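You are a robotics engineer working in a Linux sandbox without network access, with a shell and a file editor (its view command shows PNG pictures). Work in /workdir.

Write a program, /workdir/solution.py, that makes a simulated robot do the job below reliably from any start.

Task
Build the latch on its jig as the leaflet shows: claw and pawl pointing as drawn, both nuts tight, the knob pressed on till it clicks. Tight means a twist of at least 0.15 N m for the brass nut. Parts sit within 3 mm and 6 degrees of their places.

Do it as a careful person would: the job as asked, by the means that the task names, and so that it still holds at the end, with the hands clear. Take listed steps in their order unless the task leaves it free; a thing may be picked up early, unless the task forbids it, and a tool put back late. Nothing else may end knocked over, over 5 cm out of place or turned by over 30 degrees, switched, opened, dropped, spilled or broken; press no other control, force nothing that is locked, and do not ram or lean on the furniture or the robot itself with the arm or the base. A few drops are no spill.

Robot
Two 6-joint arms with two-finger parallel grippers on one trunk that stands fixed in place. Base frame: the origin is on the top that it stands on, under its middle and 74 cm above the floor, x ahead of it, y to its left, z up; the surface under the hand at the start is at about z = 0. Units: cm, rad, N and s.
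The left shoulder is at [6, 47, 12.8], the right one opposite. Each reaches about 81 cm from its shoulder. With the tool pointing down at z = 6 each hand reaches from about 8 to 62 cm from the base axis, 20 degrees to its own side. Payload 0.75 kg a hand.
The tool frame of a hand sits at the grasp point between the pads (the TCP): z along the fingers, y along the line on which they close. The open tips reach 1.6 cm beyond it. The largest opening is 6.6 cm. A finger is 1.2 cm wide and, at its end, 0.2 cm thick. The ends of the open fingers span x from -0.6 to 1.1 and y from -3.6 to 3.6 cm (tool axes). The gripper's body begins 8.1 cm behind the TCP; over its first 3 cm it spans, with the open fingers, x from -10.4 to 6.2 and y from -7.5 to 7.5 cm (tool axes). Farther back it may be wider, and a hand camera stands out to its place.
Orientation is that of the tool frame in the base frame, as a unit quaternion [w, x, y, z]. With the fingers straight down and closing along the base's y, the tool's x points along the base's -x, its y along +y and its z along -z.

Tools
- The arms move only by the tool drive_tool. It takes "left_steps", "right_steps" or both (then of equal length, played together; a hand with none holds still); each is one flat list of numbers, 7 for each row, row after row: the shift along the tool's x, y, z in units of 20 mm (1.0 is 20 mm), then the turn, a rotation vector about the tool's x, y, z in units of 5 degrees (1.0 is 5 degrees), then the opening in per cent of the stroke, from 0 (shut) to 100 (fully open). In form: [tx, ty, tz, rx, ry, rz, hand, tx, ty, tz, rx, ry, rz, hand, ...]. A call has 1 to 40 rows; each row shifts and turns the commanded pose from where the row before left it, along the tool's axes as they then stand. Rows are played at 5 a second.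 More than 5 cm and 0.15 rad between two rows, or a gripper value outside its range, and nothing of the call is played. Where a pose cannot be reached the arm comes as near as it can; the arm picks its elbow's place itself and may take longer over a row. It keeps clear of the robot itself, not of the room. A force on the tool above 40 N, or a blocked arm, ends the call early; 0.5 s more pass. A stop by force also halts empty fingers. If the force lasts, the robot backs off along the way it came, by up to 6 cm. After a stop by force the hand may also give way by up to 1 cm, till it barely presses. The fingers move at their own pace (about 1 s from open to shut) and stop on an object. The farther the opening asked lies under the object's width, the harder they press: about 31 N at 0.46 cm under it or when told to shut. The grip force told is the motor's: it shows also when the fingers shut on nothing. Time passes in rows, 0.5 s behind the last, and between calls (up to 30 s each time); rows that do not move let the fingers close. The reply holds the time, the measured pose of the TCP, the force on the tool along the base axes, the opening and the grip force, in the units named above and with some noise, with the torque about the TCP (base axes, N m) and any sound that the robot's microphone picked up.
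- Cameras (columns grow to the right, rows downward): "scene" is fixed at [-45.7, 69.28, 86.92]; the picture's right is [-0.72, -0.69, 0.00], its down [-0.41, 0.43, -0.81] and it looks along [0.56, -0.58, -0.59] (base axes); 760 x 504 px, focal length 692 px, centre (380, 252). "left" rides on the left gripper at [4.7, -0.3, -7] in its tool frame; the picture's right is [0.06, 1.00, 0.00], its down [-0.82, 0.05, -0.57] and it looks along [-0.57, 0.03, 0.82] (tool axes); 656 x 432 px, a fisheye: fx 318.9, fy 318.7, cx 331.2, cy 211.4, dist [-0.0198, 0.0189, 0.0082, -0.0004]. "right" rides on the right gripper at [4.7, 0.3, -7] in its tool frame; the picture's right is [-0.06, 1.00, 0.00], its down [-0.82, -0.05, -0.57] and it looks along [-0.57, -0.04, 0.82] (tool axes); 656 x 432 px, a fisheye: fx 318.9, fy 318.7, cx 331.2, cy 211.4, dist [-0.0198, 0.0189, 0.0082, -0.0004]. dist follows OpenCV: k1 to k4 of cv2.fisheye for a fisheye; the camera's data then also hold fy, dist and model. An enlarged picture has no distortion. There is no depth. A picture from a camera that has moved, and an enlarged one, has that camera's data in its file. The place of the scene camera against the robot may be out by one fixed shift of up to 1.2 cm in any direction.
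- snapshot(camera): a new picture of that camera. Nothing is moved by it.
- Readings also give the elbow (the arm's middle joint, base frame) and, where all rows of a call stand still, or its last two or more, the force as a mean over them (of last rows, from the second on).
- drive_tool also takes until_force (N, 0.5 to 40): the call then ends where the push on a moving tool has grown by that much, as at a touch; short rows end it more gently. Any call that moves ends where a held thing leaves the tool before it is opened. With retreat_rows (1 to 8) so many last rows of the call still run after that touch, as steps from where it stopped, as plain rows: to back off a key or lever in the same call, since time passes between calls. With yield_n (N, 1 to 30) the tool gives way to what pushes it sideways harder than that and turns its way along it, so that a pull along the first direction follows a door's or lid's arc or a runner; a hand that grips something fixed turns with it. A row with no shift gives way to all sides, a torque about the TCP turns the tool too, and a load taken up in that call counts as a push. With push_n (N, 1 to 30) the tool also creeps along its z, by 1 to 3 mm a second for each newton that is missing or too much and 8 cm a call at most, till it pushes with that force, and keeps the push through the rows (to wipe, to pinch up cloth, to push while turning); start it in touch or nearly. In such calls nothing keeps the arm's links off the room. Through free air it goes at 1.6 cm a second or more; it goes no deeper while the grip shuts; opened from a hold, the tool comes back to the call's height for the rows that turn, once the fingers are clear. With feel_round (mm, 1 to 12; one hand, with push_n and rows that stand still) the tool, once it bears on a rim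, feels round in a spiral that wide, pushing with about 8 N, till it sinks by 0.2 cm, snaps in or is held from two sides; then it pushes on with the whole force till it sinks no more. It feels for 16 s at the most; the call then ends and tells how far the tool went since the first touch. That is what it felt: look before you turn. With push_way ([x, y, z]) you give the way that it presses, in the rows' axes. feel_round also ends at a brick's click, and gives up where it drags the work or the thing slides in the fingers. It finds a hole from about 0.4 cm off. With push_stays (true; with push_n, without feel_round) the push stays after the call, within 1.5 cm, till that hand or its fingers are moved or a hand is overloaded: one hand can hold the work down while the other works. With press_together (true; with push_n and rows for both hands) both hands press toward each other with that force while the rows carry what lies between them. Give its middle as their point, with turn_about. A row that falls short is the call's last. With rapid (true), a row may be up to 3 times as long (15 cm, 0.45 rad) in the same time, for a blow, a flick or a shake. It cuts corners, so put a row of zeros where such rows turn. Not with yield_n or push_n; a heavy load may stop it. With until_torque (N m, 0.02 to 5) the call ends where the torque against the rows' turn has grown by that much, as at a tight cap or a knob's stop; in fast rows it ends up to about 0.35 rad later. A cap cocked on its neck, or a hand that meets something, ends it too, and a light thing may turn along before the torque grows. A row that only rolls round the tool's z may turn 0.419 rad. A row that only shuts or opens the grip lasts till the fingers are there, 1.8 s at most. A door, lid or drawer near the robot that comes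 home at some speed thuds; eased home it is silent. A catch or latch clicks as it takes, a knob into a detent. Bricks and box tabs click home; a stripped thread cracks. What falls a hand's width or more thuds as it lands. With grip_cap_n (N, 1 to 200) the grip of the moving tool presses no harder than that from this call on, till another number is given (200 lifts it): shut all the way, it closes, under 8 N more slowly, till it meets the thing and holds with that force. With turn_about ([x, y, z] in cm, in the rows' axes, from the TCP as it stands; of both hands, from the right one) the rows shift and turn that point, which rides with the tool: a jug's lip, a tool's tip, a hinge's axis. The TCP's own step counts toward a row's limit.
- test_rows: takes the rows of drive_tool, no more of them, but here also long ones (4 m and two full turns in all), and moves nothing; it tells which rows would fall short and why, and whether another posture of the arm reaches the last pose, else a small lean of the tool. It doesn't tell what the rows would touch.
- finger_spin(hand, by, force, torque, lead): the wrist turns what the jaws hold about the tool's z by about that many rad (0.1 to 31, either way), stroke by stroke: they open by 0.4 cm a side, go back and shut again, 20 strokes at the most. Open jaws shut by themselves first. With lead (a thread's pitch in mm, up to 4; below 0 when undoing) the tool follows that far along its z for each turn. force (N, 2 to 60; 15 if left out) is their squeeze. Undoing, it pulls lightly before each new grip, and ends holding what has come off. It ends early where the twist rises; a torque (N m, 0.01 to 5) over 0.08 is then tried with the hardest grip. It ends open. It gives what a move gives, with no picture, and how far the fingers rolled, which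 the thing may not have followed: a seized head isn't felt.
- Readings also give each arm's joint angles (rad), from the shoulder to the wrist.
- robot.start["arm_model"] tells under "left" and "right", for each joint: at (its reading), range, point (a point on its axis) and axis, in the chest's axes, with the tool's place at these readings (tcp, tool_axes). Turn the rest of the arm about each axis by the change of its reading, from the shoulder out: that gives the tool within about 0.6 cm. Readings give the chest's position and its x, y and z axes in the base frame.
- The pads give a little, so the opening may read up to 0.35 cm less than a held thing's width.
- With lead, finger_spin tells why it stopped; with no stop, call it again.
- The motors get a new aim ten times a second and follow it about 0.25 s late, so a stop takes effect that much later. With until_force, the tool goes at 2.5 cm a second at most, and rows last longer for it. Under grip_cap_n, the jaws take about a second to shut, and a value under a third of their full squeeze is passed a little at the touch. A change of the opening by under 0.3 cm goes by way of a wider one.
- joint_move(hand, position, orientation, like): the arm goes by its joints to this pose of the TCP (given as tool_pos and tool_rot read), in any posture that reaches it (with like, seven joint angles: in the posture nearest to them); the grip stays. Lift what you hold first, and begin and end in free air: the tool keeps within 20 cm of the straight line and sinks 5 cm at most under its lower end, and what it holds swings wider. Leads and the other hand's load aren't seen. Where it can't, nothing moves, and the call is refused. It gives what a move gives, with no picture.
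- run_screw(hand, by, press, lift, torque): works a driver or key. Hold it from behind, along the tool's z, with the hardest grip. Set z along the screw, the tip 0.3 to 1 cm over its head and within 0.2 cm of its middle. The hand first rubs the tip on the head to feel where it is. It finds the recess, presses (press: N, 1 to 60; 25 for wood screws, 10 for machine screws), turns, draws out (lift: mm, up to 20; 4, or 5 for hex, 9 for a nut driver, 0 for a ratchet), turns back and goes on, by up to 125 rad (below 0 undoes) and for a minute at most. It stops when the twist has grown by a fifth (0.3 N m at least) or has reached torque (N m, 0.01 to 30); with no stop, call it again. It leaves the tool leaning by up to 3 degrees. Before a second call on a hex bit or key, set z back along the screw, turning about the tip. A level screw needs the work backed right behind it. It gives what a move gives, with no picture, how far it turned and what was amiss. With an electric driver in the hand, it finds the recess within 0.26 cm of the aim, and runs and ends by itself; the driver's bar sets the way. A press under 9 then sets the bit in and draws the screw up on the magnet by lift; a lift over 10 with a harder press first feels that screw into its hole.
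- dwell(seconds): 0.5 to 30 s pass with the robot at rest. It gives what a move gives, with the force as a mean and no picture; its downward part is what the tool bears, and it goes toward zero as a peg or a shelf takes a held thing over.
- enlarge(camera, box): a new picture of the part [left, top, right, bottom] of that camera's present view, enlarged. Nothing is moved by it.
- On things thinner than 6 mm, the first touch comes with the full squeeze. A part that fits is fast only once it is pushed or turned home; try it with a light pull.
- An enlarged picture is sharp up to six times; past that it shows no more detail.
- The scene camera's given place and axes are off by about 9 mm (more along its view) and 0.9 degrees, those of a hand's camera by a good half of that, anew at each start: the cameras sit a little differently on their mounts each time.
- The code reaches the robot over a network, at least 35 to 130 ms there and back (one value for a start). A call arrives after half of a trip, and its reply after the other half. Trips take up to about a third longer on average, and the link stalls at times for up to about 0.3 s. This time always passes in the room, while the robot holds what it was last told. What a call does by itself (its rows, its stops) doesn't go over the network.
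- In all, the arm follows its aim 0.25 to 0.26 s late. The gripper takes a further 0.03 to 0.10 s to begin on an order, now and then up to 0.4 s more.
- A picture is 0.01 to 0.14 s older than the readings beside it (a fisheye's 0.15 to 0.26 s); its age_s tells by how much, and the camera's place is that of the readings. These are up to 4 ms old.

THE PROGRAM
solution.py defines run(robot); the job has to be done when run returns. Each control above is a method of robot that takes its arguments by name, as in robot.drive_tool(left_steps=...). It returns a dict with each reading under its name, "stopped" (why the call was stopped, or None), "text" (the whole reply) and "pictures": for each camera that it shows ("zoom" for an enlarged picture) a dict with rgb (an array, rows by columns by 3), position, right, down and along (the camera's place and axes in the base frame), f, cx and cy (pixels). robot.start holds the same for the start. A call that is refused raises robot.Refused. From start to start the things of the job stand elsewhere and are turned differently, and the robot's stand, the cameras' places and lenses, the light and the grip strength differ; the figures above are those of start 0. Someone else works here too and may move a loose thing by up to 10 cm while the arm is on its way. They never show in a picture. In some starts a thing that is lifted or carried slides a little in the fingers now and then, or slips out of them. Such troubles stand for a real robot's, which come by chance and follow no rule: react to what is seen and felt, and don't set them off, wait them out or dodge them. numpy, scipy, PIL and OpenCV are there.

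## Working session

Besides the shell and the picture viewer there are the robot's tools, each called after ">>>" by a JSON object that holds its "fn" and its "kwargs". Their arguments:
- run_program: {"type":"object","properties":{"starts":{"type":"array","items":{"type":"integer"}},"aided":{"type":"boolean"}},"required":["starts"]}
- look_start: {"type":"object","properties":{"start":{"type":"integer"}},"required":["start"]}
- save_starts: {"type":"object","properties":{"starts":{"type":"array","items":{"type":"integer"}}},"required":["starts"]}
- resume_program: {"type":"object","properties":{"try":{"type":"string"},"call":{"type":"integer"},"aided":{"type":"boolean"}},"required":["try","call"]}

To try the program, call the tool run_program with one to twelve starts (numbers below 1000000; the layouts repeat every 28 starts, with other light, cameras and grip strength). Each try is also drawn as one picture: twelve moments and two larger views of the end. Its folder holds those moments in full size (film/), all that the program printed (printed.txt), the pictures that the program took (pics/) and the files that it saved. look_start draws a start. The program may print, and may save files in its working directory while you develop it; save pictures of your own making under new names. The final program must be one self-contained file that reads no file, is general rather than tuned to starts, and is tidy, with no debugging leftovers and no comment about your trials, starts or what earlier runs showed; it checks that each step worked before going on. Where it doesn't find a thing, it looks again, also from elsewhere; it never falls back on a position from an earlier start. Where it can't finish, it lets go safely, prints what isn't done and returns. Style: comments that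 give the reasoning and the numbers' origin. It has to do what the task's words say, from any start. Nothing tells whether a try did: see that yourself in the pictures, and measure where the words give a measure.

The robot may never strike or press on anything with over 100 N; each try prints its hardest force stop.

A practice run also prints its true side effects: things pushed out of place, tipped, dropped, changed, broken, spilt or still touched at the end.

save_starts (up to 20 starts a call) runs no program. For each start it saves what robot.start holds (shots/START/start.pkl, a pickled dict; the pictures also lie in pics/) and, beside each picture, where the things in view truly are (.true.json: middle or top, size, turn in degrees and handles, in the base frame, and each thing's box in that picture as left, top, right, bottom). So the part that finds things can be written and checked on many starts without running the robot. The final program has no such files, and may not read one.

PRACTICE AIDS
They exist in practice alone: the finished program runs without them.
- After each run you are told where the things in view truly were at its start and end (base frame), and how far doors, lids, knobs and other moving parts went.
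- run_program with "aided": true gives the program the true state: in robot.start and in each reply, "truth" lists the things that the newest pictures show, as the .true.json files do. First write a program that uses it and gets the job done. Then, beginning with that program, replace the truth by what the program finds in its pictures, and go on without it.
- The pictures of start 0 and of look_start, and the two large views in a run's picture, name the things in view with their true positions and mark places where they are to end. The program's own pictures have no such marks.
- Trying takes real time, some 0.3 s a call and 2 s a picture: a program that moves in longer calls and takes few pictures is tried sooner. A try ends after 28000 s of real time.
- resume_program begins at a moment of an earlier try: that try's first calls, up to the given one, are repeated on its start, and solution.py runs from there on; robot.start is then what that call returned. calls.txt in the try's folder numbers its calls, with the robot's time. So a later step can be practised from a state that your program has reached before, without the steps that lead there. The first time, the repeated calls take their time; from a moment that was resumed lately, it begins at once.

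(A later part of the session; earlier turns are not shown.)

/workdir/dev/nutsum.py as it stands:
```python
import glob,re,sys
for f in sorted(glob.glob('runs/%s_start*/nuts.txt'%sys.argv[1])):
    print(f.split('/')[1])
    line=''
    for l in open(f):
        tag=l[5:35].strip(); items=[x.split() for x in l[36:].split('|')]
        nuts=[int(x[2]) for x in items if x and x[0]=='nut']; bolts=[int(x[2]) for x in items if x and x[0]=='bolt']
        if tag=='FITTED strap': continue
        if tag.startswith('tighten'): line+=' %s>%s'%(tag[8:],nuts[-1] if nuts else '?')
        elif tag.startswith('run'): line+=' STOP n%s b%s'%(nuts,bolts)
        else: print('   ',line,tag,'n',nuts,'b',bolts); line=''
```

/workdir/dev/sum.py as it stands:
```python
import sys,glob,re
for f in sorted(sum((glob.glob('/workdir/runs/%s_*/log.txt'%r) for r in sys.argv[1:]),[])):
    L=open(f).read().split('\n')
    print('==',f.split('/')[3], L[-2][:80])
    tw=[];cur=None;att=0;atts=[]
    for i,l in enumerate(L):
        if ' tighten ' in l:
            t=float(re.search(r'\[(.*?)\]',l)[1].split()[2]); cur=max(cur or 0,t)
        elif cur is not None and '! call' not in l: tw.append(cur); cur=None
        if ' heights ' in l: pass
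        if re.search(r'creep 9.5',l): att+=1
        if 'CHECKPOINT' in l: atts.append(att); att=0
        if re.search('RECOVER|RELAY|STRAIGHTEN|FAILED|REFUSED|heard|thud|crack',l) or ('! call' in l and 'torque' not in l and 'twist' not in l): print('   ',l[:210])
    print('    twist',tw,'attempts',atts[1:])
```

>>> {"fn": "run_program", "kwargs": {"starts": [201,213,214,223,229,249,252,257,261,265,269,285], "aided": true}}

```text
start 201: the program ran to its end; ended at 923 s after 592 calls; force stops 0; side effects: none; picture: runs/052_start201/film.png
truly, at the start (base frame, cm): latch bracket middle [28.5, 0.5, 1.6], turned -33.0 degrees; pivot bolt middle [20.5, 22.7, 1.8], turned 49.0 degrees; pivot bolt middle [39.0, 20.2, 1.8], turned -95.0 degrees; forked claw middle [23.4, -19.5, 0.4], turned -131.0 degrees; latch pawl middle [34.9, -30.4, 1.0], turned 42.0 degrees; cover strap middle [44.8, -18.9, 1.4], turned -113.0 degrees; brass nut middle [41.1, 15.2, 0.8], turned -69.0 degrees; brass nut middle [42.0, -8.7, 0.8], turned -142.0 degrees; release knob middle [26.7, 21.9, 1.3], turned -32.0 degrees; bracket rest middle [38.0, 30.0, 0.6], turned -90.0 degrees; strap rest middle [44.8, -18.9, 0.6], turned -113.0 degrees; leaflet middle [61.5, 4.3, 13.3], turned -93.0 degrees
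truly, at the end (base frame, cm): latch bracket middle [38.4, 3.0, 4.1], turned -90.0 degrees; pivot bolt middle [37.6, 6.1, 4.0], turned -34.0 degrees; pivot bolt middle [38.3, -0.7, 4.0], turned -35.0 degrees; forked claw middle [36.5, -0.5, 3.7], turned -91.0 degrees; latch pawl middle [38.9, 5.2, 4.3], turned -88.0 degrees; cover strap middle [37.9, 2.7, 4.3], turned 96.0 degrees; brass nut middle [37.6, 6.1, 5.3], turned -37.0 degrees; brass nut middle [38.3, -0.7, 5.3], turned -166.0 degrees; release knob middle [40.3, 8.0, 5.4], turned 73.0 degrees; bracket rest middle [38.0, 30.0, 0.6], turned -90.0 degrees; strap rest middle [44.8, -18.9, 0.6], turned -113.0 degrees

start 213: the program ran to its end; ended at 988 s after 694 calls; force stops 0; side effects: none; picture: runs/052_start213/film.png
truly, at the start (base frame, cm): latch bracket middle [15.9, 25.5, 1.1], turned 113.0 degrees; pivot bolt middle [11.0, -6.7, 1.8], turned -78.0 degrees; pivot bolt middle [17.1, -8.9, 1.8], turned 75.0 degrees; forked claw middle [31.7, 17.8, 0.4], turned 145.0 degrees; latch pawl middle [5.8, -22.9, 1.0], turned -91.0 degrees; cover strap middle [28.9, -14.3, 1.4], turned -78.0 degrees; brass nut middle [37.4, -29.9, 0.8], turned -176.0 degrees; brass nut middle [22.1, 6.4, 0.8], turned 159.0 degrees; release knob middle [25.9, 13.6, 1.3], turned -3.0 degrees; leaflet middle [57.4, 1.5, 13.3], turned -89.0 degrees; bracket rest middle [33.0, 30.0, 0.6], turned -90.0 degrees; strap rest middle [28.9, -14.3, 0.6], turned -78.0 degrees
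truly, at the end (base frame, cm): latch bracket middle [33.5, 3.1, 4.1], turned -91.0 degrees; pivot bolt middle [33.3, -0.7, 4.0], turned -94.0 degrees; pivot bolt middle [32.6, 6.1, 4.0], turned -154.0 degrees; forked claw middle [31.6, -0.5, 3.7], turned -91.0 degrees; latch pawl middle [33.9, 5.2, 4.3], turned -89.0 degrees; cover strap middle [32.9, 2.7, 4.3], turned 96.0 degrees; brass nut middle [33.3, -0.7, 5.3], turned 93.0 degrees; brass nut middle [32.6, 6.1, 5.3], turned 105.0 degrees; release knob middle [35.4, 8.0, 5.4], turned -49.0 degrees; bracket rest middle [33.0, 30.0, 0.6], turned -90.0 degrees; strap rest middle [29.0, -14.3, 0.6], turned -78.0 degrees
Beginning the step again: the pawl is not where it was.

start 214: the program ran to its end; ended at 1047 s after 730 calls; force stops 0; side effects: none; picture: runs/052_start214/film.png
truly, at the start (base frame, cm): latch bracket middle [17.6, 18.7, 1.1], turned -178.0 degrees; pivot bolt middle [22.1, 3.6, 1.8], turned 150.0 degrees; pivot bolt middle [43.6, 12.8, 1.8], turned 171.0 degrees; forked claw middle [50.2, -35.1, 0.4], turned 82.0 degrees; latch pawl middle [11.7, -14.6, 1.0], turned 13.0 degrees; cover strap middle [40.5, -17.1, 1.4], turned -52.0 degrees; brass nut middle [42.9, 1.0, 0.8], turned 57.0 degrees; brass nut middle [20.1, -22.3, 0.8], turned -99.0 degrees; release knob middle [25.5, -17.8, 1.3], turned 129.0 degrees; bracket rest middle [33.0, 25.0, 0.6], turned -90.0 degrees; strap rest middle [40.5, -17.1, 0.6], turned -52.0 degrees; leaflet middle [57.4, -2.0, 13.3], turned -90.0 degrees
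truly, at the end (base frame, cm): latch bracket middle [33.4, -1.9, 4.1], turned -89.0 degrees; pivot bolt middle [32.6, 1.1, 4.0], turned -34.0 degrees; pivot bolt middle [33.3, -5.7, 4.0], turned 85.0 degrees; forked claw middle [31.6, -5.6, 3.7], turned -88.0 degrees; latch pawl middle [33.9, 0.1, 4.3], turned -90.0 degrees; cover strap middle [32.9, -2.3, 4.3], turned -84.0 degrees; brass nut middle [33.3, -5.7, 5.3], turned -34.0 degrees; brass nut middle [32.6, 1.1, 5.3], turned 22.0 degrees; release knob middle [35.4, 2.9, 5.4], turned -111.0 degrees; bracket rest middle [33.0, 25.0, 0.6], turned -90.0 degrees; strap rest middle [40.5, -17.1, 0.6], turned -52.0 degrees

start 223: the program ran to its end; ended at 872 s after 524 calls; force stops 0; side effects: none; picture: runs/052_start223/film.png
truly, at the start (base frame, cm): latch bracket middle [40.2, 9.1, 1.1], turned 158.0 degrees; pivot bolt middle [24.3, -16.3, 1.8], turned -2.0 degrees; pivot bolt middle [32.2, -20.0, 1.8], turned 133.0 degrees; forked claw middle [38.7, -54.3, 0.4], turned -69.0 degrees; latch pawl middle [29.7, -38.0, 1.0], turned -103.0 degrees; cover strap middle [43.1, -31.0, 1.4], turned -83.0 degrees; brass nut middle [22.4, -23.2, 0.8], turned 104.0 degrees; brass nut middle [24.9, -0.1, 0.8], turned 3.0 degrees; release knob middle [45.4, -20.0, 1.3], turned -75.0 degrees; bracket rest middle [38.0, 20.0, 0.6], turned -90.0 degrees; strap rest middle [43.1, -31.0, 0.6], turned -83.0 degrees; leaflet middle [62.7, -9.3, 13.3], turned -90.0 degrees
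truly, at the end (base frame, cm): latch bracket middle [38.5, -6.9, 4.1], turned -91.0 degrees; pivot bolt middle [37.6, -3.9, 4.0], turned 146.0 degrees; pivot bolt middle [38.3, -10.7, 4.0], turned 26.0 degrees; forked claw middle [36.5, -10.5, 3.7], turned -90.0 degrees; latch pawl middle [38.9, -4.9, 4.3], turned -89.0 degrees; cover strap middle [37.9, -7.3, 4.3], turned -84.0 degrees; brass nut middle [37.6, -3.9, 5.3], turned -14.0 degrees; brass nut middle [38.3, -10.7, 5.3], turned -98.0 degrees; release knob middle [40.4, -2.1, 5.4], turned -89.0 degrees; strap rest middle [43.1, -31.0, 0.6], turned -83.0 degrees; bracket rest middle [38.0, 20.0, 0.6], turned -90.0 degrees
Beginning the step again: the bolt is not where it was.

start 229: the program ran to its end; ended at 906 s after 557 calls; force stops 0; side effects: none; picture: runs/052_start229/film.png
truly, at the start (base frame, cm): latch bracket middle [28.5, 0.5, 1.6], turned -33.0 degrees; pivot bolt middle [20.5, 22.7, 1.8], turned 49.0 degrees; pivot bolt middle [39.0, 20.2, 1.8], turned -95.0 degrees; forked claw middle [23.3, -19.6, 0.4], turned -131.0 degrees; latch pawl middle [34.8, -30.5, 1.0], turned 42.0 degrees; cover strap middle [44.8, -18.9, 1.4], turned -113.0 degrees; brass nut middle [41.1, 15.2, 0.8], turned -69.0 degrees; brass nut middle [42.0, -8.8, 0.8], turned -142.0 degrees; release knob middle [26.7, 21.9, 1.3], turned -32.0 degrees; bracket rest middle [38.0, 30.0, 0.6], turned -90.0 degrees; strap rest middle [44.8, -18.9, 0.6], turned -113.0 degrees; leaflet middle [61.5, 4.2, 13.3], turned -93.0 degrees
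truly, at the end (base frame, cm): latch bracket middle [38.5, 3.1, 4.1], turned -90.0 degrees; pivot bolt middle [37.6, 6.1, 4.0], turned -34.0 degrees; pivot bolt middle [38.3, -0.7, 4.0], turned -35.0 degrees; forked claw middle [36.6, -0.5, 3.7], turned -91.0 degrees; latch pawl middle [38.9, 5.1, 4.3], turned -90.0 degrees; cover strap middle [37.9, 2.7, 4.3], turned -85.0 degrees; brass nut middle [37.6, 6.1, 5.3], turned -37.0 degrees; brass nut middle [38.3, -0.7, 5.3], turned -164.0 degrees; release knob middle [40.4, 7.9, 5.4], turned 147.0 degrees; bracket rest middle [38.0, 30.0, 0.6], turned -90.0 degrees; strap rest middle [44.8, -18.9, 0.6], turned -113.0 degrees

start 249: the program ran to its end; ended at 1088 s after 692 calls; force stops 0; side effects: none; picture: runs/052_start249/film.png
truly, at the start (base frame, cm): latch bracket middle [30.0, 19.3, 2.3], turned 139.0 degrees; pivot bolt middle [29.2, 1.3, 1.8], turned -17.0 degrees; pivot bolt middle [41.1, 7.7, 1.8], turned 64.0 degrees; forked claw middle [42.5, -20.8, 0.4], turned -135.0 degrees; latch pawl middle [18.3, -21.9, 1.0], turned -148.0 degrees; cover strap middle [45.1, -36.4, 1.4], turned -74.0 degrees; brass nut middle [47.6, 3.5, 0.8], turned 153.0 degrees; brass nut middle [39.1, -26.8, 0.8], turned 110.0 degrees; release knob middle [51.2, -31.6, 1.3], turned 156.0 degrees; bracket rest middle [28.1, 16.5, 0.6], turned -83.0 degrees; strap rest middle [45.1, -36.4, 0.6], turned -74.0 degrees; leaflet middle [62.4, -7.0, 13.3], turned -90.0 degrees
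truly, at the end (base frame, cm): latch bracket middle [38.4, -6.9, 4.1], turned -89.0 degrees; pivot bolt middle [37.6, -3.9, 4.0], turned 86.0 degrees; pivot bolt middle [38.3, -10.7, 4.0], turned 26.0 degrees; forked claw middle [36.6, -10.5, 3.7], turned -90.0 degrees; latch pawl middle [38.9, -4.9, 4.3], turned -90.0 degrees; cover strap middle [37.9, -7.3, 4.3], turned 96.0 degrees; brass nut middle [38.3, -10.7, 5.3], turned 31.0 degrees; brass nut middle [37.6, -3.9, 5.3], turned 49.0 degrees; release knob middle [40.4, -2.1, 5.4], turned 128.0 degrees; strap rest middle [45.0, -36.4, 0.6], turned -74.0 degrees; bracket rest middle [28.1, 16.5, 0.6], turned -83.0 degrees
Beginning the step again: the strap has slipped out of the fingers.
Beginning the step again: the nut has slipped out of the fingers.
Beginning the step again: the nut has slipped out of the fingers.

start 252: the program ran to its end; ended at 969 s after 648 calls; force stops 0; side effects: none; picture: runs/052_start252/film.png
truly, at the start (base frame, cm): latch bracket middle [25.8, 19.0, 1.1], turned 108.0 degrees; pivot bolt middle [5.5, -15.6, 1.8], turned -75.0 degrees; pivot bolt middle [22.3, -0.7, 1.8], turned -101.0 degrees; forked claw middle [45.8, -20.4, 0.4], turned 140.0 degrees; latch pawl middle [55.2, -42.1, 1.0], turned 31.0 degrees; cover strap middle [39.3, -32.3, 1.4], turned -122.0 degrees; brass nut middle [30.5, -19.6, 0.8], turned -53.0 degrees; brass nut middle [11.7, -6.0, 0.8], turned 22.0 degrees; release knob middle [30.5, 6.9, 1.3], turned 43.0 degrees; bracket rest middle [38.0, 20.0, 0.6], turned -90.0 degrees; strap rest middle [39.3, -32.3, 0.6], turned -122.0 degrees; leaflet middle [61.7, -8.9, 13.3], turned -90.0 degrees
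truly, at the end (base frame, cm): latch bracket middle [38.4, -6.9, 4.1], turned -89.0 degrees; pivot bolt middle [37.6, -3.9, 4.0], turned 146.0 degrees; pivot bolt middle [38.3, -10.7, 4.0], turned -154.0 degrees; forked claw middle [36.6, -10.5, 3.7], turned -91.0 degrees; latch pawl middle [38.9, -4.8, 4.3], turned -88.0 degrees; cover strap middle [37.9, -7.3, 4.3], turned 96.0 degrees; brass nut middle [37.6, -3.9, 5.3], turned 108.0 degrees; brass nut middle [38.3, -10.7, 5.3], turned -37.0 degrees; release knob middle [40.3, -2.0, 5.4], turned 14.0 degrees; strap rest middle [39.3, -32.3, 0.6], turned -122.0 degrees; bracket rest middle [38.0, 20.0, 0.6], turned -90.0 degrees

start 257: the program ran to its end; ended at 1011 s after 670 calls; force stops 0; side effects: none; picture: runs/052_start257/film.png
truly, at the start (base frame, cm): latch bracket middle [28.5, 0.5, 1.6], turned -33.0 degrees; pivot bolt middle [20.5, 22.7, 1.8], turned 49.0 degrees; pivot bolt middle [39.0, 20.2, 1.8], turned -95.0 degrees; forked claw middle [23.3, -19.6, 0.4], turned -131.0 degrees; latch pawl middle [34.8, -30.5, 1.0], turned 42.0 degrees; cover strap middle [44.8, -18.9, 1.4], turned -113.0 degrees; brass nut middle [41.1, 15.2, 0.8], turned -69.0 degrees; brass nut middle [42.0, -8.8, 0.8], turned -142.0 degrees; release knob middle [26.7, 21.9, 1.3], turned -32.0 degrees; bracket rest middle [38.0, 30.0, 0.6], turned -90.0 degrees; strap rest middle [44.8, -18.9, 0.6], turned -113.0 degrees; leaflet middle [61.5, 4.2, 13.3], turned -93.0 degrees
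truly, at the end (base frame, cm): latch bracket middle [38.5, 3.0, 4.1], turned -91.0 degrees; pivot bolt middle [37.6, 6.1, 4.0], turned -32.0 degrees; pivot bolt middle [38.3, -0.7, 4.0], turned -35.0 degrees; forked claw middle [36.6, -0.5, 3.7], turned -92.0 degrees; latch pawl middle [38.9, 5.1, 4.3], turned -91.0 degrees; cover strap middle [38.0, 2.7, 4.3], turned -85.0 degrees; brass nut middle [37.6, 6.1, 5.3], turned -37.0 degrees; brass nut middle [38.3, -0.7, 5.3], turned -166.0 degrees; release knob middle [40.4, 7.9, 5.4], turned -122.0 degrees; bracket rest middle [38.0, 30.0, 0.6], turned -90.0 degrees; strap rest middle [44.8, -18.9, 0.6], turned -113.0 degrees

start 261: the program ran to its end; ended at 1115 s after 832 calls; force stops 0; side effects: none; picture: runs/052_start261/film.png
truly, at the start (base frame, cm): latch bracket middle [18.9, 23.2, 2.3], turned -91.0 degrees; pivot bolt middle [29.7, 20.2, 1.8], turned -67.0 degrees; pivot bolt middle [9.8, 4.8, 1.8], turned -102.0 degrees; forked claw middle [37.3, 11.2, 0.4], turned 45.0 degrees; latch pawl middle [15.5, -11.5, 1.0], turned 173.0 degrees; cover strap middle [29.7, -15.4, 1.4], turned -99.0 degrees; brass nut middle [17.6, 7.2, 0.8], turned -131.0 degrees; brass nut middle [15.8, -27.1, 0.8], turned -159.0 degrees; release knob middle [13.7, -1.3, 1.3], turned 115.0 degrees; strap rest middle [29.7, -15.4, 0.6], turned -99.0 degrees; leaflet middle [52.5, 4.7, 13.3], turned -90.0 degrees; bracket rest middle [14.7, 24.2, 0.6], turned -65.0 degrees
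truly, at the end (base frame, cm): latch bracket middle [28.4, 3.0, 4.1], turned -89.0 degrees; pivot bolt middle [27.6, 6.1, 4.0], turned -154.0 degrees; forked claw middle [26.6, -0.5, 3.7], turned -91.0 degrees; latch pawl middle [28.9, 5.1, 4.3], turned -91.0 degrees; cover strap middle [27.9, 2.7, 4.3], turned 96.0 degrees; brass nut middle [27.6, 6.1, 5.3], turned 123.0 degrees; brass nut middle [28.3, -0.7, 5.3], turned -84.0 degrees; release knob middle [30.4, 7.9, 5.4], turned 145.0 degrees; bracket rest middle [14.7, 24.3, 0.6], turned -65.0 degrees; strap rest middle [29.8, -15.5, 0.6], turned -100.0 degrees
Beginning the step again: the bolt is not where it was.

start 265: the program ran to its end; ended at 923 s after 559 calls; force stops 0; side effects: none; picture: runs/052_start265/film.png
truly, at the start (base frame, cm): latch bracket middle [38.3, 36.1, 2.3], turned 141.0 degrees; pivot bolt middle [26.9, 10.8, 1.8], turned -156.0 degrees; pivot bolt middle [26.3, 4.9, 1.8], turned 58.0 degrees; forked claw middle [39.5, -27.4, 0.4], turned -78.0 degrees; latch pawl middle [25.7, -2.1, 1.0], turned -158.0 degrees; cover strap middle [30.7, -20.0, 1.4], turned -64.0 degrees; brass nut middle [16.9, -34.0, 0.8], turned 75.0 degrees; brass nut middle [41.0, 15.4, 0.8], turned -15.0 degrees; release knob middle [30.5, 19.6, 1.3], turned 177.0 degrees; strap rest middle [30.7, -20.0, 0.6], turned -64.0 degrees; bracket rest middle [35.8, 34.1, 0.6], turned -87.0 degrees; leaflet middle [61.0, 7.4, 13.3], turned -90.0 degrees
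truly, at the end (base frame, cm): latch bracket middle [38.5, 3.0, 4.1], turned -91.0 degrees; pivot bolt middle [37.6, 6.1, 4.0], turned -154.0 degrees; pivot bolt middle [38.3, -0.7, 4.0], turned 25.0 degrees; forked claw middle [36.6, -0.5, 3.7], turned -91.0 degrees; latch pawl middle [38.9, 5.1, 4.3], turned -91.0 degrees; cover strap middle [37.9, 2.7, 4.3], turned 96.0 degrees; brass nut middle [38.3, -0.7, 5.3], turned -15.0 degrees; brass nut middle [37.6, 6.1, 5.3], turned 74.0 degrees; release knob middle [40.4, 7.9, 5.4], turned -18.0 degrees; bracket rest middle [35.8, 34.2, 0.6], turned -87.0 degrees; strap rest middle [30.7, -20.1, 0.6], turned -64.0 degrees

start 269: the program ran to its end; ended at 1361 s after 1052 calls; force stops 0; side effects: none; picture: runs/052_start269/film.png
truly, at the start (base frame, cm): latch bracket middle [15.9, 25.5, 1.1], turned 113.0 degrees; pivot bolt middle [11.0, -6.7, 1.8], turned -78.0 degrees; pivot bolt middle [17.1, -8.9, 1.8], turned 75.0 degrees; forked claw middle [31.7, 17.8, 0.4], turned 145.0 degrees; latch pawl middle [5.8, -22.9, 1.0], turned -91.0 degrees; cover strap middle [28.9, -14.3, 1.4], turned -78.0 degrees; brass nut middle [37.4, -29.9, 0.8], turned -176.0 degrees; brass nut middle [22.1, 6.4, 0.8], turned 159.0 degrees; release knob middle [25.9, 13.6, 1.3], turned -3.0 degrees; strap rest middle [28.9, -14.3, 0.6], turned -78.0 degrees; bracket rest middle [33.0, 30.0, 0.6], turned -90.0 degrees; leaflet middle [57.4, 1.5, 13.3], turned -89.0 degrees
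truly, at the end (base frame, cm): latch bracket middle [33.5, 3.1, 4.1], turned -90.0 degrees; pivot bolt middle [33.3, -0.7, 4.0], turned 85.0 degrees; pivot bolt middle [32.6, 6.1, 4.0], turned -154.0 degrees; forked claw middle [31.6, -0.5, 3.7], turned -90.0 degrees; latch pawl middle [33.9, 5.1, 4.3], turned -91.0 degrees; cover strap middle [32.9, 2.7, 4.3], turned -84.0 degrees; brass nut middle [33.3, -0.7, 5.3], turned 33.0 degrees; brass nut middle [32.6, 6.1, 5.3], turned 94.0 degrees; release knob middle [35.4, 7.9, 5.4], turned -108.0 degrees; bracket rest middle [33.0, 30.0, 0.6], turned -90.0 degrees; strap rest middle [28.9, -14.3, 0.6], turned -78.0 degrees
Beginning the step again: the right bolt does not go in.
Beginning the step again: the claw is not where it was.

start 285: the program ran to its end; ended at 996 s after 698 calls; force stops 0; side effects: none; picture: runs/052_start285/film.png
truly, at the start (base frame, cm): latch bracket middle [28.5, 0.5, 1.6], turned -33.0 degrees; pivot bolt middle [20.5, 22.7, 1.8], turned 49.0 degrees; pivot bolt middle [39.0, 20.2, 1.8], turned -95.0 degrees; forked claw middle [23.4, -19.5, 0.4], turned -131.0 degrees; latch pawl middle [34.9, -30.4, 1.0], turned 42.0 degrees; cover strap middle [44.8, -18.9, 1.4], turned -113.0 degrees; brass nut middle [41.1, 15.2, 0.8], turned -69.0 degrees; brass nut middle [42.0, -8.7, 0.8], turned -142.0 degrees; release knob middle [26.7, 21.9, 1.3], turned -32.0 degrees; bracket rest middle [38.0, 30.0, 0.6], turned -90.0 degrees; strap rest middle [44.8, -18.9, 0.6], turned -113.0 degrees; leaflet middle [61.5, 4.3, 13.3], turned -93.0 degrees
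truly, at the end (base frame, cm): latch bracket middle [38.4, 3.1, 4.1], turned -90.0 degrees; pivot bolt middle [37.6, 6.1, 4.0], turned -34.0 degrees; pivot bolt middle [38.3, -0.7, 4.0], turned -35.0 degrees; forked claw middle [36.5, -0.5, 3.7], turned -91.0 degrees; latch pawl middle [38.9, 5.1, 4.3], turned -90.0 degrees; cover strap middle [37.9, 2.7, 4.3], turned 96.0 degrees; brass nut middle [37.6, 6.1, 5.3], turned -34.0 degrees; brass nut middle [38.3, -0.7, 5.3], turned -179.0 degrees; release knob middle [40.4, 7.9, 5.4], turned -108.0 degrees; bracket rest middle [38.0, 30.0, 0.6], turned -90.0 degrees; strap rest middle [44.8, -19.0, 0.6], turned -113.0 degrees
Beginning the step again: the pawl is not where it was.
```

```bash
cd /workdir && cp old/final_043.py solution.py && python3 dev/sum.py 052 | grep -v "heard: snap" | cut -c1-200; python3 dev/nutsum.py 052; cat runs/052_*/printed.txt
```

```text
== 052_start201   922 END wall 1277 cpu 104
    twist [0.36, 0.36] attempts [8, 1, 1, 1, 1, 1, 1, 1, 1]
== 052_start213   988 END wall 1314 cpu 108
      339 RECOVER Missing('the pawl is not where it was')
    twist [0.39, 0.41] attempts [2, 3, 5, 1, 2, 3, 1, 1, 2]
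== 052_start214  1047 END wall 1464 cpu 102
      711   ! call 458 drive_tool None | right hand out of reach, approached as far as the arm can: row 1 (row 1: the arm can't take that pose from this posture; short by 0.0 cm and 0.052 rad) / right
      738 RELAY right nut left 1.72 0.11 [155.  25.   0.] 0.00 0.00
    twist [0.41, 0.36] attempts [2, 3, 3, 3, 1, 1, 3, 2, 2]
== 052_start223   872 END wall 1189 cpu 93
       75 RECOVER Missing('the bolt is not where it was')
    twist [0.41, 0.39] attempts [1, 2, 1, 2, 1, 2, 1, 1, 1]
== 052_start229   906 END wall 1261 cpu 108
    twist [0.34, 0.35] attempts [2, 3, 1, 2, 1, 1, 1, 1, 2]
== 052_start249  1088 END wall 1476 cpu 151
      424   ! call 240 drive_tool stopped in row 25 (right hand): the held thing left the tool; the commanded pose is now the measured one | right joints allow a turn about the tool's z of: [2.094, -3
      424 RECOVER Missing('the strap has slipped out of the fingers')
      669 RELAY right nut left 1.14 0.11 [205.   0.   0.] 0.00 0.00
      740   ! call 469 drive_tool stopped in row 9 (right hand): the held thing left the tool; the commanded pose is now the measured one | right joints allow a turn about the tool's z of: [1.745, -4.
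      740 RECOVER Missing('the nut has slipped out of the fingers')
      795   ! call 494 drive_tool stopped in row 9 (right hand): the held thing left the tool; the commanded pose is now the measured one | right joints allow a turn about the tool's z of: [0.698, -5.
      795 RECOVER Missing('the nut has slipped out of the fingers')
    twist [0.42, 0.4] attempts [2, 2, 2, 1, 1, 1, 1, 1, 1]
== 052_start252   969 END wall 1320 cpu 104
    twist [0.37, 0.36] attempts [7, 2, 1, 1, 1, 3, 1, 1, 4]
== 052_start257  1011 END wall 1409 cpu 98
    twist [0.38, 0.38] attempts [1, 11, 1, 1, 1, 2, 1, 1, 1]
== 052_start261  1115 END wall 1556 cpu 154
      178 RECOVER Missing('the bolt is not where it was')
      421 RELAY claw left 1.47 0.00 [118.76 -86.64   0.  ] 0.01 0.00
     1018   ! call 738 drive_tool None | right hand out of reach, approached as far as the arm can: row 1 (row 1: the arm can't take that pose from this posture; short by 0.0 cm and 0.052 rad) / right
    twist [0.42, 0.39] attempts [3, 1, 2, 1, 1, 2, 2, 2, 4]
== 052_start265   923 END wall 1212 cpu 96
      661   ! call 380 drive_tool None | left hand out of reach, approached as far as the arm can: row 1 (row 1: the arm can't take that pose from this posture; short by 0.0 cm and 0.052 rad) / left j
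    twist [0.42, 0.44] attempts [1, 2, 1, 1, 2, 1, 2, 2, 1]
== 052_start269  1361 END wall 1968 cpu 151
      352 RECOVER Trouble('the right bolt does not go in')
      597 RECOVER Missing('the claw is not where it was')
    twist [0.33, 0.31, 0.27, 0.3, 0.3, 0.34] attempts [4, 14, 1, 2, 1, 2, 1, 3, 2]
== 052_start285   996 END wall 1412 cpu 105
      319 RECOVER Missing('the pawl is not where it was')
    twist [0.34, 0.39] attempts [3, 8, 1, 4, 2, 1, 1, 1, 3]
052_start201
     STOP n[-30] b[-34, -30] 0.27>-32 0.29>-34 0.31>-37 0.36>-38 0.32>-38 FITTED left nut n [-38] b [-35, -30]
     STOP n[-37, -163] b[-34, -34] 0.27>-163 0.36>-166 0.32>-166 FITTED right nut n [-37, -166] b [-34, -35]
     FITTED knob n [-37, -166] b [-34, -35]
052_start213
     STOP n[108] b[-154, -90] 0.22>107 0.26>106 0.39>104 FITTED left nut n [104] b [-155, -90]
     STOP n[105, 94] b[-154, -94] 0.03>94 0.19>94 0.34>94 0.41>93 FITTED right nut n [105, 93] b [-154, -94]
     FITTED knob n [105, 93] b [-154, -94]
052_start214
     STOP n[46] b[-33, 90] 0.02>46 -0.02>46 -0.06>46 -0.03>47 0.10>46 0.12>44 0.13>42 0.14>39 0.17>36 0.24>34 0.23>32 0.28>29 0.29>27 0.31>25 0.37>23 0.41>21 FITTED left nut n [21] b [-35, 90]
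     STOP n[22, -20] b[-34, 86] 0.16>-21 0.20>-23 0.24>-25 0.24>-28 0.32>-30 0.36>-32 0.36>-34 FITTED right nut n [22, -34] b [-34, 85]
     FITTED knob n [22, -34] b [-34, 85]
052_start223
     STOP n[-12] b[146, 30] 0.21>-12 0.24>-13 0.33>-14 0.41>-15 FITTED left nut n [-15] b [145, 30]
     STOP n[-14, -96] b[146, 26] 0.21>-96 0.26>-96 0.39>-98 FITTED right nut n [-14, -98] b [146, 26]
     FITTED knob n [-14, -98] b [146, 26]
052_start229
     STOP n[-31] b[-34, -30] 0.19>-32 0.27>-33 0.25>-35 0.34>-37 0.27>-38 FITTED left nut n [-38] b [-35, -30]
     STOP n[-37, -158] b[-34, -34] 0.25>-158 0.30>-159 0.29>-161 0.35>-164 0.27>-164 FITTED right nut n [-37, -164] b [-34, -35]
     FITTED knob n [-37, -164] b [-34, -35]
052_start249
     STOP n[52] b[86, 30] 0.10>52 0.21>51 0.32>51 0.34>50 0.42>48 FITTED left nut n [48] b [85, 30]
     STOP n[49, 37] b[86, 26] 0.30>36 0.32>36 0.23>35 0.20>35 0.17>35 0.13>35 0.11>35 0.04>35 0.01>35 -0.07>35 0.04>35 0.18>35 0.29>35 0.33>33 0.40>30 FITTED right nut n [49, 31] b [86, 26]
     FITTED knob n [49, 31] b [86, 26]
052_start252
     STOP n[110] b[146, -150] 0.15>109 0.23>109 0.37>108 0.29>107 FITTED left nut n [107] b [145, -150]
     STOP n[108, -36] b[146, -154] 0.06>-36 0.14>-36 0.24>-36 0.36>-37 0.24>-37 FITTED right nut n [108, -37] b [-154]
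     FITTED knob n [108, -37] b [146, -154]
052_start257
     STOP n[-9] b[-31, -30] 0.00>-9 -0.00>-7 0.10>-7 0.10>-9 0.13>-12 0.11>-15 0.15>-17 0.18>-20 0.17>-22 0.20>-25 0.23>-27 0.26>-30 0.24>-32 0.31>-34 0.33>-36 0.38>-38 FITTED left nut n [-38] b [-33, -30]
     STOP n[-37, -162] b[-32, -34] 0.24>-163 0.19>-163 0.16>-163 0.15>-164 0.12>-164 0.08>-164 0.09>-164 0.01>-164 -0.07>-163 0.03>-163 0.16>-163 0.20>-164 0.30>-164 0.36>-165 0.38>-166 FITTED right nut n [-37, -166] b [-32, -35]
     FITTED knob n [-37, -166] b [-32, -35]
052_start261
     STOP n[130] b[-154, 90] 0.23>128 0.30>128 0.27>128 0.18>127 0.18>127 0.18>127 0.08>127 0.08>127 0.04>127 -0.01>127 0.03>128 0.13>127 0.27>127 0.37>126 0.38>124 0.42>122 FITTED left nut n [122] b [-155, 90]
     STOP n[123, -76] b[-154, 86] 0.21>-76 0.27>-78 0.31>-80 0.32>-82 0.39>-84 FITTED right nut n [123, -84] b [-154, 85]
     FITTED knob n [123, -84] b [-154]
052_start265
     STOP n[79] b[-154, 30] 0.16>78 0.22>77 0.34>76 0.37>74 0.42>73 FITTED left nut n [73] b [-155, 30]
     STOP n[74, -12] b[-154, 26] 0.23>-12 0.30>-12 0.35>-13 0.44>-15 FITTED right nut n [74, -15] b [-154, 25]
     FITTED knob n [74, -15] b [-154, 25]
052_start269
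     STOP n[99] b[-154, 90] 0.15>99 0.17>98 0.26>97 0.33>97 0.26>97 0.28>96 0.25>96 0.20>96 0.22>96 0.22>96 0.19>96 0.12>96 0.11>96 0.05>96 0.03>96 0.02>96 0.03>96 0.14>96 STOP n[97] b[-154, 90] 0.20>96 0.31>95 0.27>95 0.24>95 0.19>95 0.22>95 0.16>95 0.21>95 0.16>94 0.08>94 0.07>95 0.03>95 0.06>95 -0.00>96 0.06>96 0.15>95 0.20>95 0.25>94 STOP n[96] b[-154, 90] 0.26>95 0.25>94 0.27>94 0.24>94 0.23>94 0.18>94 0.16>93 0.10>93 0.09>93 0.09>93 0.01>93 0.05>93 -0.03>94 0.09>94 0.16>94 0.19>94 0.26>93 0.27>93 STOP n[94] b[-154, 90] 0.24>93 0.26>93 0.30>93 0.26>92 FITTED left nut n [93] b [-155, 90]
     STOP n[94, 43] b[-155, 85] 0.17>43 0.26>42 0.30>40 0.30>38 0.30>37 0.28>37 0.25>36 0.25>36 0.24>36 0.24>36 0.19>35 0.15>35 0.29>35 0.25>35 0.21>35 0.19>35 0.25>35 0.04>35 STOP n[94, 33] b[-154, 85] 0.34>33 0.20>33 FITTED right nut n [94, 33] b [-154, 85]
     FITTED knob n [94, 33] b [-154, 85]
052_start285
     STOP n[-29] b[-34, -30] 0.24>-31 0.34>-33 0.29>-34 FITTED left nut n [-34] b [-35, -30]
     STOP n[-34, -173] b[-34, -34] 0.33>-174 0.32>-175 0.32>-175 0.24>-175 0.26>-176 0.18>-176 0.17>-176 0.14>-176 0.08>-176 0.03>-176 -0.01>-176 -0.05>-176 0.01>-176 0.13>-176 0.27>-176 0.35>-177 0.39>-179 FITTED right nut n [-34, -179] b [-34, -35]
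     FITTED knob n [-34, -179] b [-34, -35]
Beginning the step again: the pawl is not where it was.
Beginning the step again: the bolt is not where it was.
Beginning the step again: the strap has slipped out of the fingers.
Beginning the step again: the nut has slipped out of the fingers.
Beginning the step again: the nut has slipped out of the fingers.
Beginning the step again: the bolt is not where it was.
Beginning the step again: the right bolt does not go in.
Beginning the step again: the claw is not where it was.
Beginning the step again: the pawl is not where it was.
```

```bash
cd /workdir && awk '/PLAN right bolt/{p=1} p' runs/052_start269/log.txt | grep -v " jig " | head -150 | cut -c1-175
```

```text
  167 PLAN right bolt right 0.74 0.11 0.12
  176   v23 r bolt ok sup 0.88 shown 1.00 sur 2 [0.5  0.54 0.02] [-0.22 -0.1   4.88] post 0.86 | true [ 3.3  0.9 -0.5] yaw 6 tilt 0
  176 refound 1.63
  179 creep 28 [0.54 1.39 1.19]
  180 creep 20 [0.16 1.77 1.35]
  180   v24 r bolt ok sup 0.91 shown 1.00 sur 0 [-0.08  0.08  0.33] [-0.17 -0.02  0.44] post 0.92 | true [ 3.3  0.8 -0.5] yaw 5 tilt 0
  182 creep 13 [0.33 0.46 0.12]
  183 creep 8 [-0.88 -0.01 -0.29]
  184 creep 4 [0.04 0.57 0.15]
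  186 grip bolt 9.40 10.80 [ 0.13 -0.67  1.34 -0.   -0.    0.  ]
  189   v25 r bolt ok sup 0.91 shown 0.66 sur 1 [-0.08 -0.85 -0.15] [-0.02  0.12  4.81] post 0.91 | true [ 2.4  1.  -0.1] yaw 1 tilt 0
  193   v26 r bolt ok sup 0.79 shown 0.63 sur 3 [ 0.33 -0.24 -0.43] [-0.38  0.43 -2.36] post 0.77 | true [2.4 2.4 0. ] yaw 3 tilt 0
  198 creep 9.50 [ 1.57 -1.46  0.37]
  198 creep 7 [ 0.71 -0.17 -0.02]
  198   v27 r bolt ok sup 0.80 shown 0.65 sur 1 [ 0.11 -0.2  -0.52] [-0.38  0.26  2.42] post 0.75 | true [ 2.2  3.2 -0. ] yaw 1 tilt 1
  202 creep 5 [-2.41  0.84 -0.45]
  202 miss [2.56]
  202 creep 3.50 [-2.44  0.07 -3.35]
  202 miss [2.44]
  204 creep 2.50 [-0.92 -0.29 -2.45]
  204 miss [0.93]
  204 creep 1.50 [-0.89 -0.4  -1.56]
  204 miss [0.95]
  207 creep 9.50 [0.55 1.95 4.06]
  208 creep 7 [-0.55  0.98  2.34]
  208   v28 r bolt ok sup 0.78 shown 0.63 sur 3 [ 0.1  -0.51 -0.68] [-0.31 -0.25  0.93] post 0.80 | true [1.7 3.3 0.7] yaw -0 tilt 2
  211 creep 5 [2.16 0.29 3.26]
  211 miss [2.16]
  212 creep 3.50 [ 1.44 -1.16 -0.02]
  212 miss [1.81]
  213 creep 2.50 [ 1.03 -1.18 -1.11]
  213 miss [1.53]
  214 creep 1.50 [ 0.54 -0.88 -0.41]
  214 miss [1.01]
  216 creep 9.50 [ 0.42  0.17 -0.81]
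  217 creep 7 [0.9  0.8  0.08]
  217   v29 r bolt ok sup 0.83 shown 0.65 sur 1 [ 0.07 -0.07 -0.17] [ 0.53 -0.3   3.8 ] post 0.77 | true [2.2 3.1 0.9] yaw -4 tilt 2
  220 creep 5 [-1.97 -1.28 -3.67]
  220 miss [2.43]
  221 creep 3.50 [-1.58  0.39 -1.97]
  221 miss [1.61]
  222 creep 2.50 [-1.58  0.39 -0.97]
  222 miss [1.61]
  223 creep 1.50 [-1.49  0.49  0.03]
  223 miss [1.54]
  225 creep 9.50 [2.14 2.41 3.12]
  226 creep 7 [1.46 1.23 2.43]
  226   v30 r bolt ok sup 0.84 shown 0.65 sur 1 [-0.06 -0.03 -0.19] [ 0.36 -0.42  0.05] post 0.83 | true [1.7 3.7 0.5] yaw -4 tilt 1
  229 creep 5 [-0.64 -0.94 -0.64]
  229 miss [1.21]
  230 creep 3.50 [0.69 0.91 0.03]
  230 miss [1.15]
  231 creep 2.50 [ 0.59  0.75 -0.85]
  231 miss [1.]
  232 creep 1.50 [ 0.26 -0.4  -1.44]
  232 miss [0.45]
  233 down 8.39 [ 0.26 -0.5  -0.14] [-1.6 -3.   0.5]
  234 down 6.39 [ 0.09 -0.43  1.74] [-1.1 -0.6  1.8]
  235 down 3.89 [ 0.38 -1.13  2.15] [1.8 1.3 6.8]
  236 down 0.00 [ 0.18 -0.88  5.46] [-0.8 -2.  12.1]
  238   v31 r bolt ok sup 0.81 shown 0.65 sur 0 [ 0.18  0.11 -0.07] [ 0.65  0.27 -0.53] post 0.80 | true [1.8 3.3 1.2] yaw -3 tilt 1
  238 heights [6.02]
  242 creep 9.50 [ 0.04 -1.1  -0.44]
  243 creep 7 [-0.91 -0.76 -2.97]
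  243   v32 r bolt ok sup 0.79 shown 0.65 sur 0 [ 0.06 -0.03 -0.15] [ 0.01  0.07 -1.48] post 0.77 | true [1.9 3.6 0.9] yaw -1 tilt 0
  246 creep 5 [-0.87 -0.79 -1.38]
  246 miss [1.18]
  247 creep 3.50 [-0.87 -0.79  0.02]
  247 miss [1.18]
  248 creep 2.50 [-1.49 -0.69 -2.11]
  248 miss [1.74]
  249 creep 1.50 [-1.39 -0.69 -1.11]
  249 miss [1.65]
  251 creep 9.50 [1.1  0.41 0.02]
  252 creep 7 [ 1.02 -0.42 -0.68]
  252   v33 r bolt ok sup 0.79 shown 0.64 sur 1 [ 0.02 -0.28 -0.23] [ 0.02  0.13 -0.81] post 0.78 | true [2.2 3.4 1.5] yaw -1 tilt 0
  255 creep 5 [ 0.82 -0.85 -0.06]
  255 miss [1.18]
  256 creep 3.50 [-0.1  -0.23  0.86]
  256 miss [0.22]
  257 creep 2.50 [-0.18 -0.27 -0.15]
  257 miss [0.33]
  258 down 8.39 [0.78 0.85 1.94] [0.8 1.5 2.7]
  259 down 6.39 [0.79 1.2  2.66] [0.8 2.  2.4]
  260 down 3.89 [1.1  1.59 3.16] [1.7 1.  1.8]
  262   v34 r bolt ok sup 0.82 shown 0.65 sur 0 [-0.09 -0.11 -0.06] [-0.28 -0.18  1.25] post 0.78 | true [2.1 3.7 0.8] yaw -2 tilt 1
  262 heights [7.4]
  266 creep 9.50 [-0.48  1.33 -0.23]
  267 creep 7 [-0.73  0.7   0.69]
  267   v35 r bolt ok sup 0.77 shown 0.65 sur 1 [ 0.06  0.09 -0.12] [ 0.12 -0.25 -0.85] post 0.76 | true [1.7 3.1 1.3] yaw -1 tilt 0
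  270 creep 5 [ 0.63 -0.68  1.11]
  270 miss [0.94]
  271 creep 3.50 [0.96 0.11 0.51]
  271 miss [0.97]
  272 creep 2.50 [1.34 1.05 1.39]
  272 miss [1.78]
  273 creep 1.50 [-0.02 -1.29 -3.95]
  273 miss [1.4]
  275 creep 9.50 [ 2.24 -0.74  1.18]
  276 creep 7 [ 1.52 -0.14  1.51]
  276   v36 r bolt ok sup 0.81 shown 0.64 sur 1 [ 0.04 -0.27 -0.18] [0.11 0.01 1.02] post 0.78 | true [1.5 3.1 1.4] yaw -2 tilt 0
  279 creep 5 [-1.37  0.91  0.38]
  279 miss [1.67]
  280 creep 3.50 [-0.62  0.84 -0.22]
  280 miss [1.06]
  281 creep 2.50 [-1.19  0.01 -1.43]
  281 miss [1.18]
  282 down 8.39 [-1.21 -0.1   0.48] [-0.1 -0.8  1.1]
  283 down 6.39 [-0.51  0.24  2.09] [0.8 0.7 1.1]
  284 down 3.89 [-0.44  0.72  2.28] [0.7 1.1 5.6]
  285 down 0.00 [0.25 1.8  6.06] [ 1.6  1.5 12.3]
  286   v37 r bolt ok sup 0.78 shown 0.64 sur 0 [0.13 0.17 0.07] [0.54 0.29 0.1 ] post 0.76 | true [1.9 3.3 1.8] yaw -2 tilt 0
  286 heights [6.47]
  291 creep 9.50 [ 0.48 -0.07  0.1 ]
  292 creep 7 [0.05 0.14 0.73]
  292   v38 r bolt ok sup 0.78 shown 0.65 sur 1 [-0.05 -0.16  0.15] [ 0.14  0.06 -1.13] post 0.78 | true [2.1 2.7 0.9] yaw -1 tilt 0
  295 creep 5 [-0.92 -1.47 -2.4 ]
  295 miss [1.86]
  296 creep 3.50 [-0.69 -1.3  -1.71]
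  296 miss [1.61]
  297 creep 2.50 [-0.18 -0.   -0.59]
  297 miss [0.2]
  298 down 8.39 [0.41 0.64 0.19] [1.8 1.7 1. ]
  299 down 6.39 [0.35 0.95 1.59] [-0.4  0.8  2.9]
  300 down 3.89 [0.81 1.87 2.18] [2.5 2.4 7.9]
  301 down 0.00 [1.01 2.56 6.1 ] [ 3.   2.3 11.9]
  302   v39 r bolt ok sup 0.85 shown 0.59 sur 0 [-0.05  0.29  0.22] [0.2  0.1  1.06] post 0.81 | true [2.3 3.1 0.7] yaw -2 tilt 0
  302 heights [6.53]
  306 creep 9.50 [ 0.4   0.55 -0.11]
  308 creep 7 [-0.04  0.04  0.51]
  308   v40 r bolt ok sup 0.81 shown 0.66 sur 0 [-0.02  0.05  0.19] [ 0.28 -0.02 -0.39] post 0.76 | true [2.1 2.7 1.3] yaw -1 tilt 0
  310 creep 5 [-1.39 -1.55 -2.11]
  310 miss [2.14]
  311 creep 3.50 [-0.58 -0.76 -1.41]
  311 miss [1.01]
  312 creep 2.50 [-0.58 -0.65 -0.41]
  312 miss [0.93]
  313 down 8.39 [0.47 1.31 1.26] [1.7 2.2 2.3]
  314 down 6.39 [0.79 1.27 2.57] [0.6 1.4 2.3]
  316 down 3.89 [0.8  1.26 2.48] [1.  1.6 6.4]
  317 down 0.00 [1.14 2.36 6.19] [-4.  -6.3  6.6]
  318   v41 r bolt ok sup 0.81 shown 0.67 sur 0 [0.14 0.01 0.22] [-0.07  0.05 -0.38] post 0.79 | true [2.2 2.8 1.1] yaw -0 tilt 0
  318 heights [7.18]
  322 creep 9.50 [ 0.7   0.12 -0.71]
  323 creep 7 [ 0.16  0.31 -1.18]
  323   v42 r bolt ok sup 0.84 shown 0.65 sur 2 [-0.22 -0.15  0.  ] [ 0.32 -0.04  0.06] post 0.83 | true [1.9 2.5 1. ] yaw -1 tilt 0
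  326 creep 5 [ 0.07 -0.81 -0.76]
  326 miss [0.83]
  327 creep 3.50 [-0.61 -0.42  0.34]
  327 miss [0.76]
```

```bash
cd /workdir && python3 final.py && python3 -m py_compile solution.py && diff old/final_043.py solution.py; cp solution.py old/final_053.py; rm -rf old/src_053; cp -r src old/src_053; md5sum solution.py; df -h /workdir | tail -1
```

```text
word 1243 # Finding the things: patches of the right colour say where to try a shape, its edges say whether it is there.
unused {}
2292 lines
662,663c662,663
<     def __init__(self, thing):
<         super().__init__(f'the {thing.kind} is lost from sight')
---
>     def __init__(self, thing, how='is not where it was'):
>         super().__init__(f'the {thing.kind} {how}')
834c834
<             raise Missing(self.load)
---
>             raise Missing(self.load, 'has slipped out of the fingers')
2046,2047c2046,2047
<     def tighten(arm):
<         """Turn on in small steps till it is ample or the pads slip; returns the most twist (N m) that the nut bore.
---
>     def tighten(arm, enough):
>         """Turn on in small steps till it is ample or the pads slip; says whether the nut bore enough twist (N m).
2057c2057
<                 if most > 2 * TIGHT or (most > 1.3 * TIGHT and twisting < most):
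---
>                 if most > 2 * TIGHT or (most > enough and twisting < most):
2059c2059
<         return most
---
>         return most > enough
2063a2064
>         margin = 0.1  # N m: four times the reading's scatter, and twice will do if the grip can give no more
2071c2072
<                 if self.tighten(arm) > 1.3 * TIGHT:
---
>                 if self.tighten(arm, TIGHT + margin):
2072a2074
>                 margin = max(margin - 0.02, 0.05)
2260a2263
>                     print(f'Beginning the step again: {trouble}.')
4d1232ec7575bc235b16d8e8886e7131  solution.py
/dev/vda        252G  7.5G   74G  10% /
```

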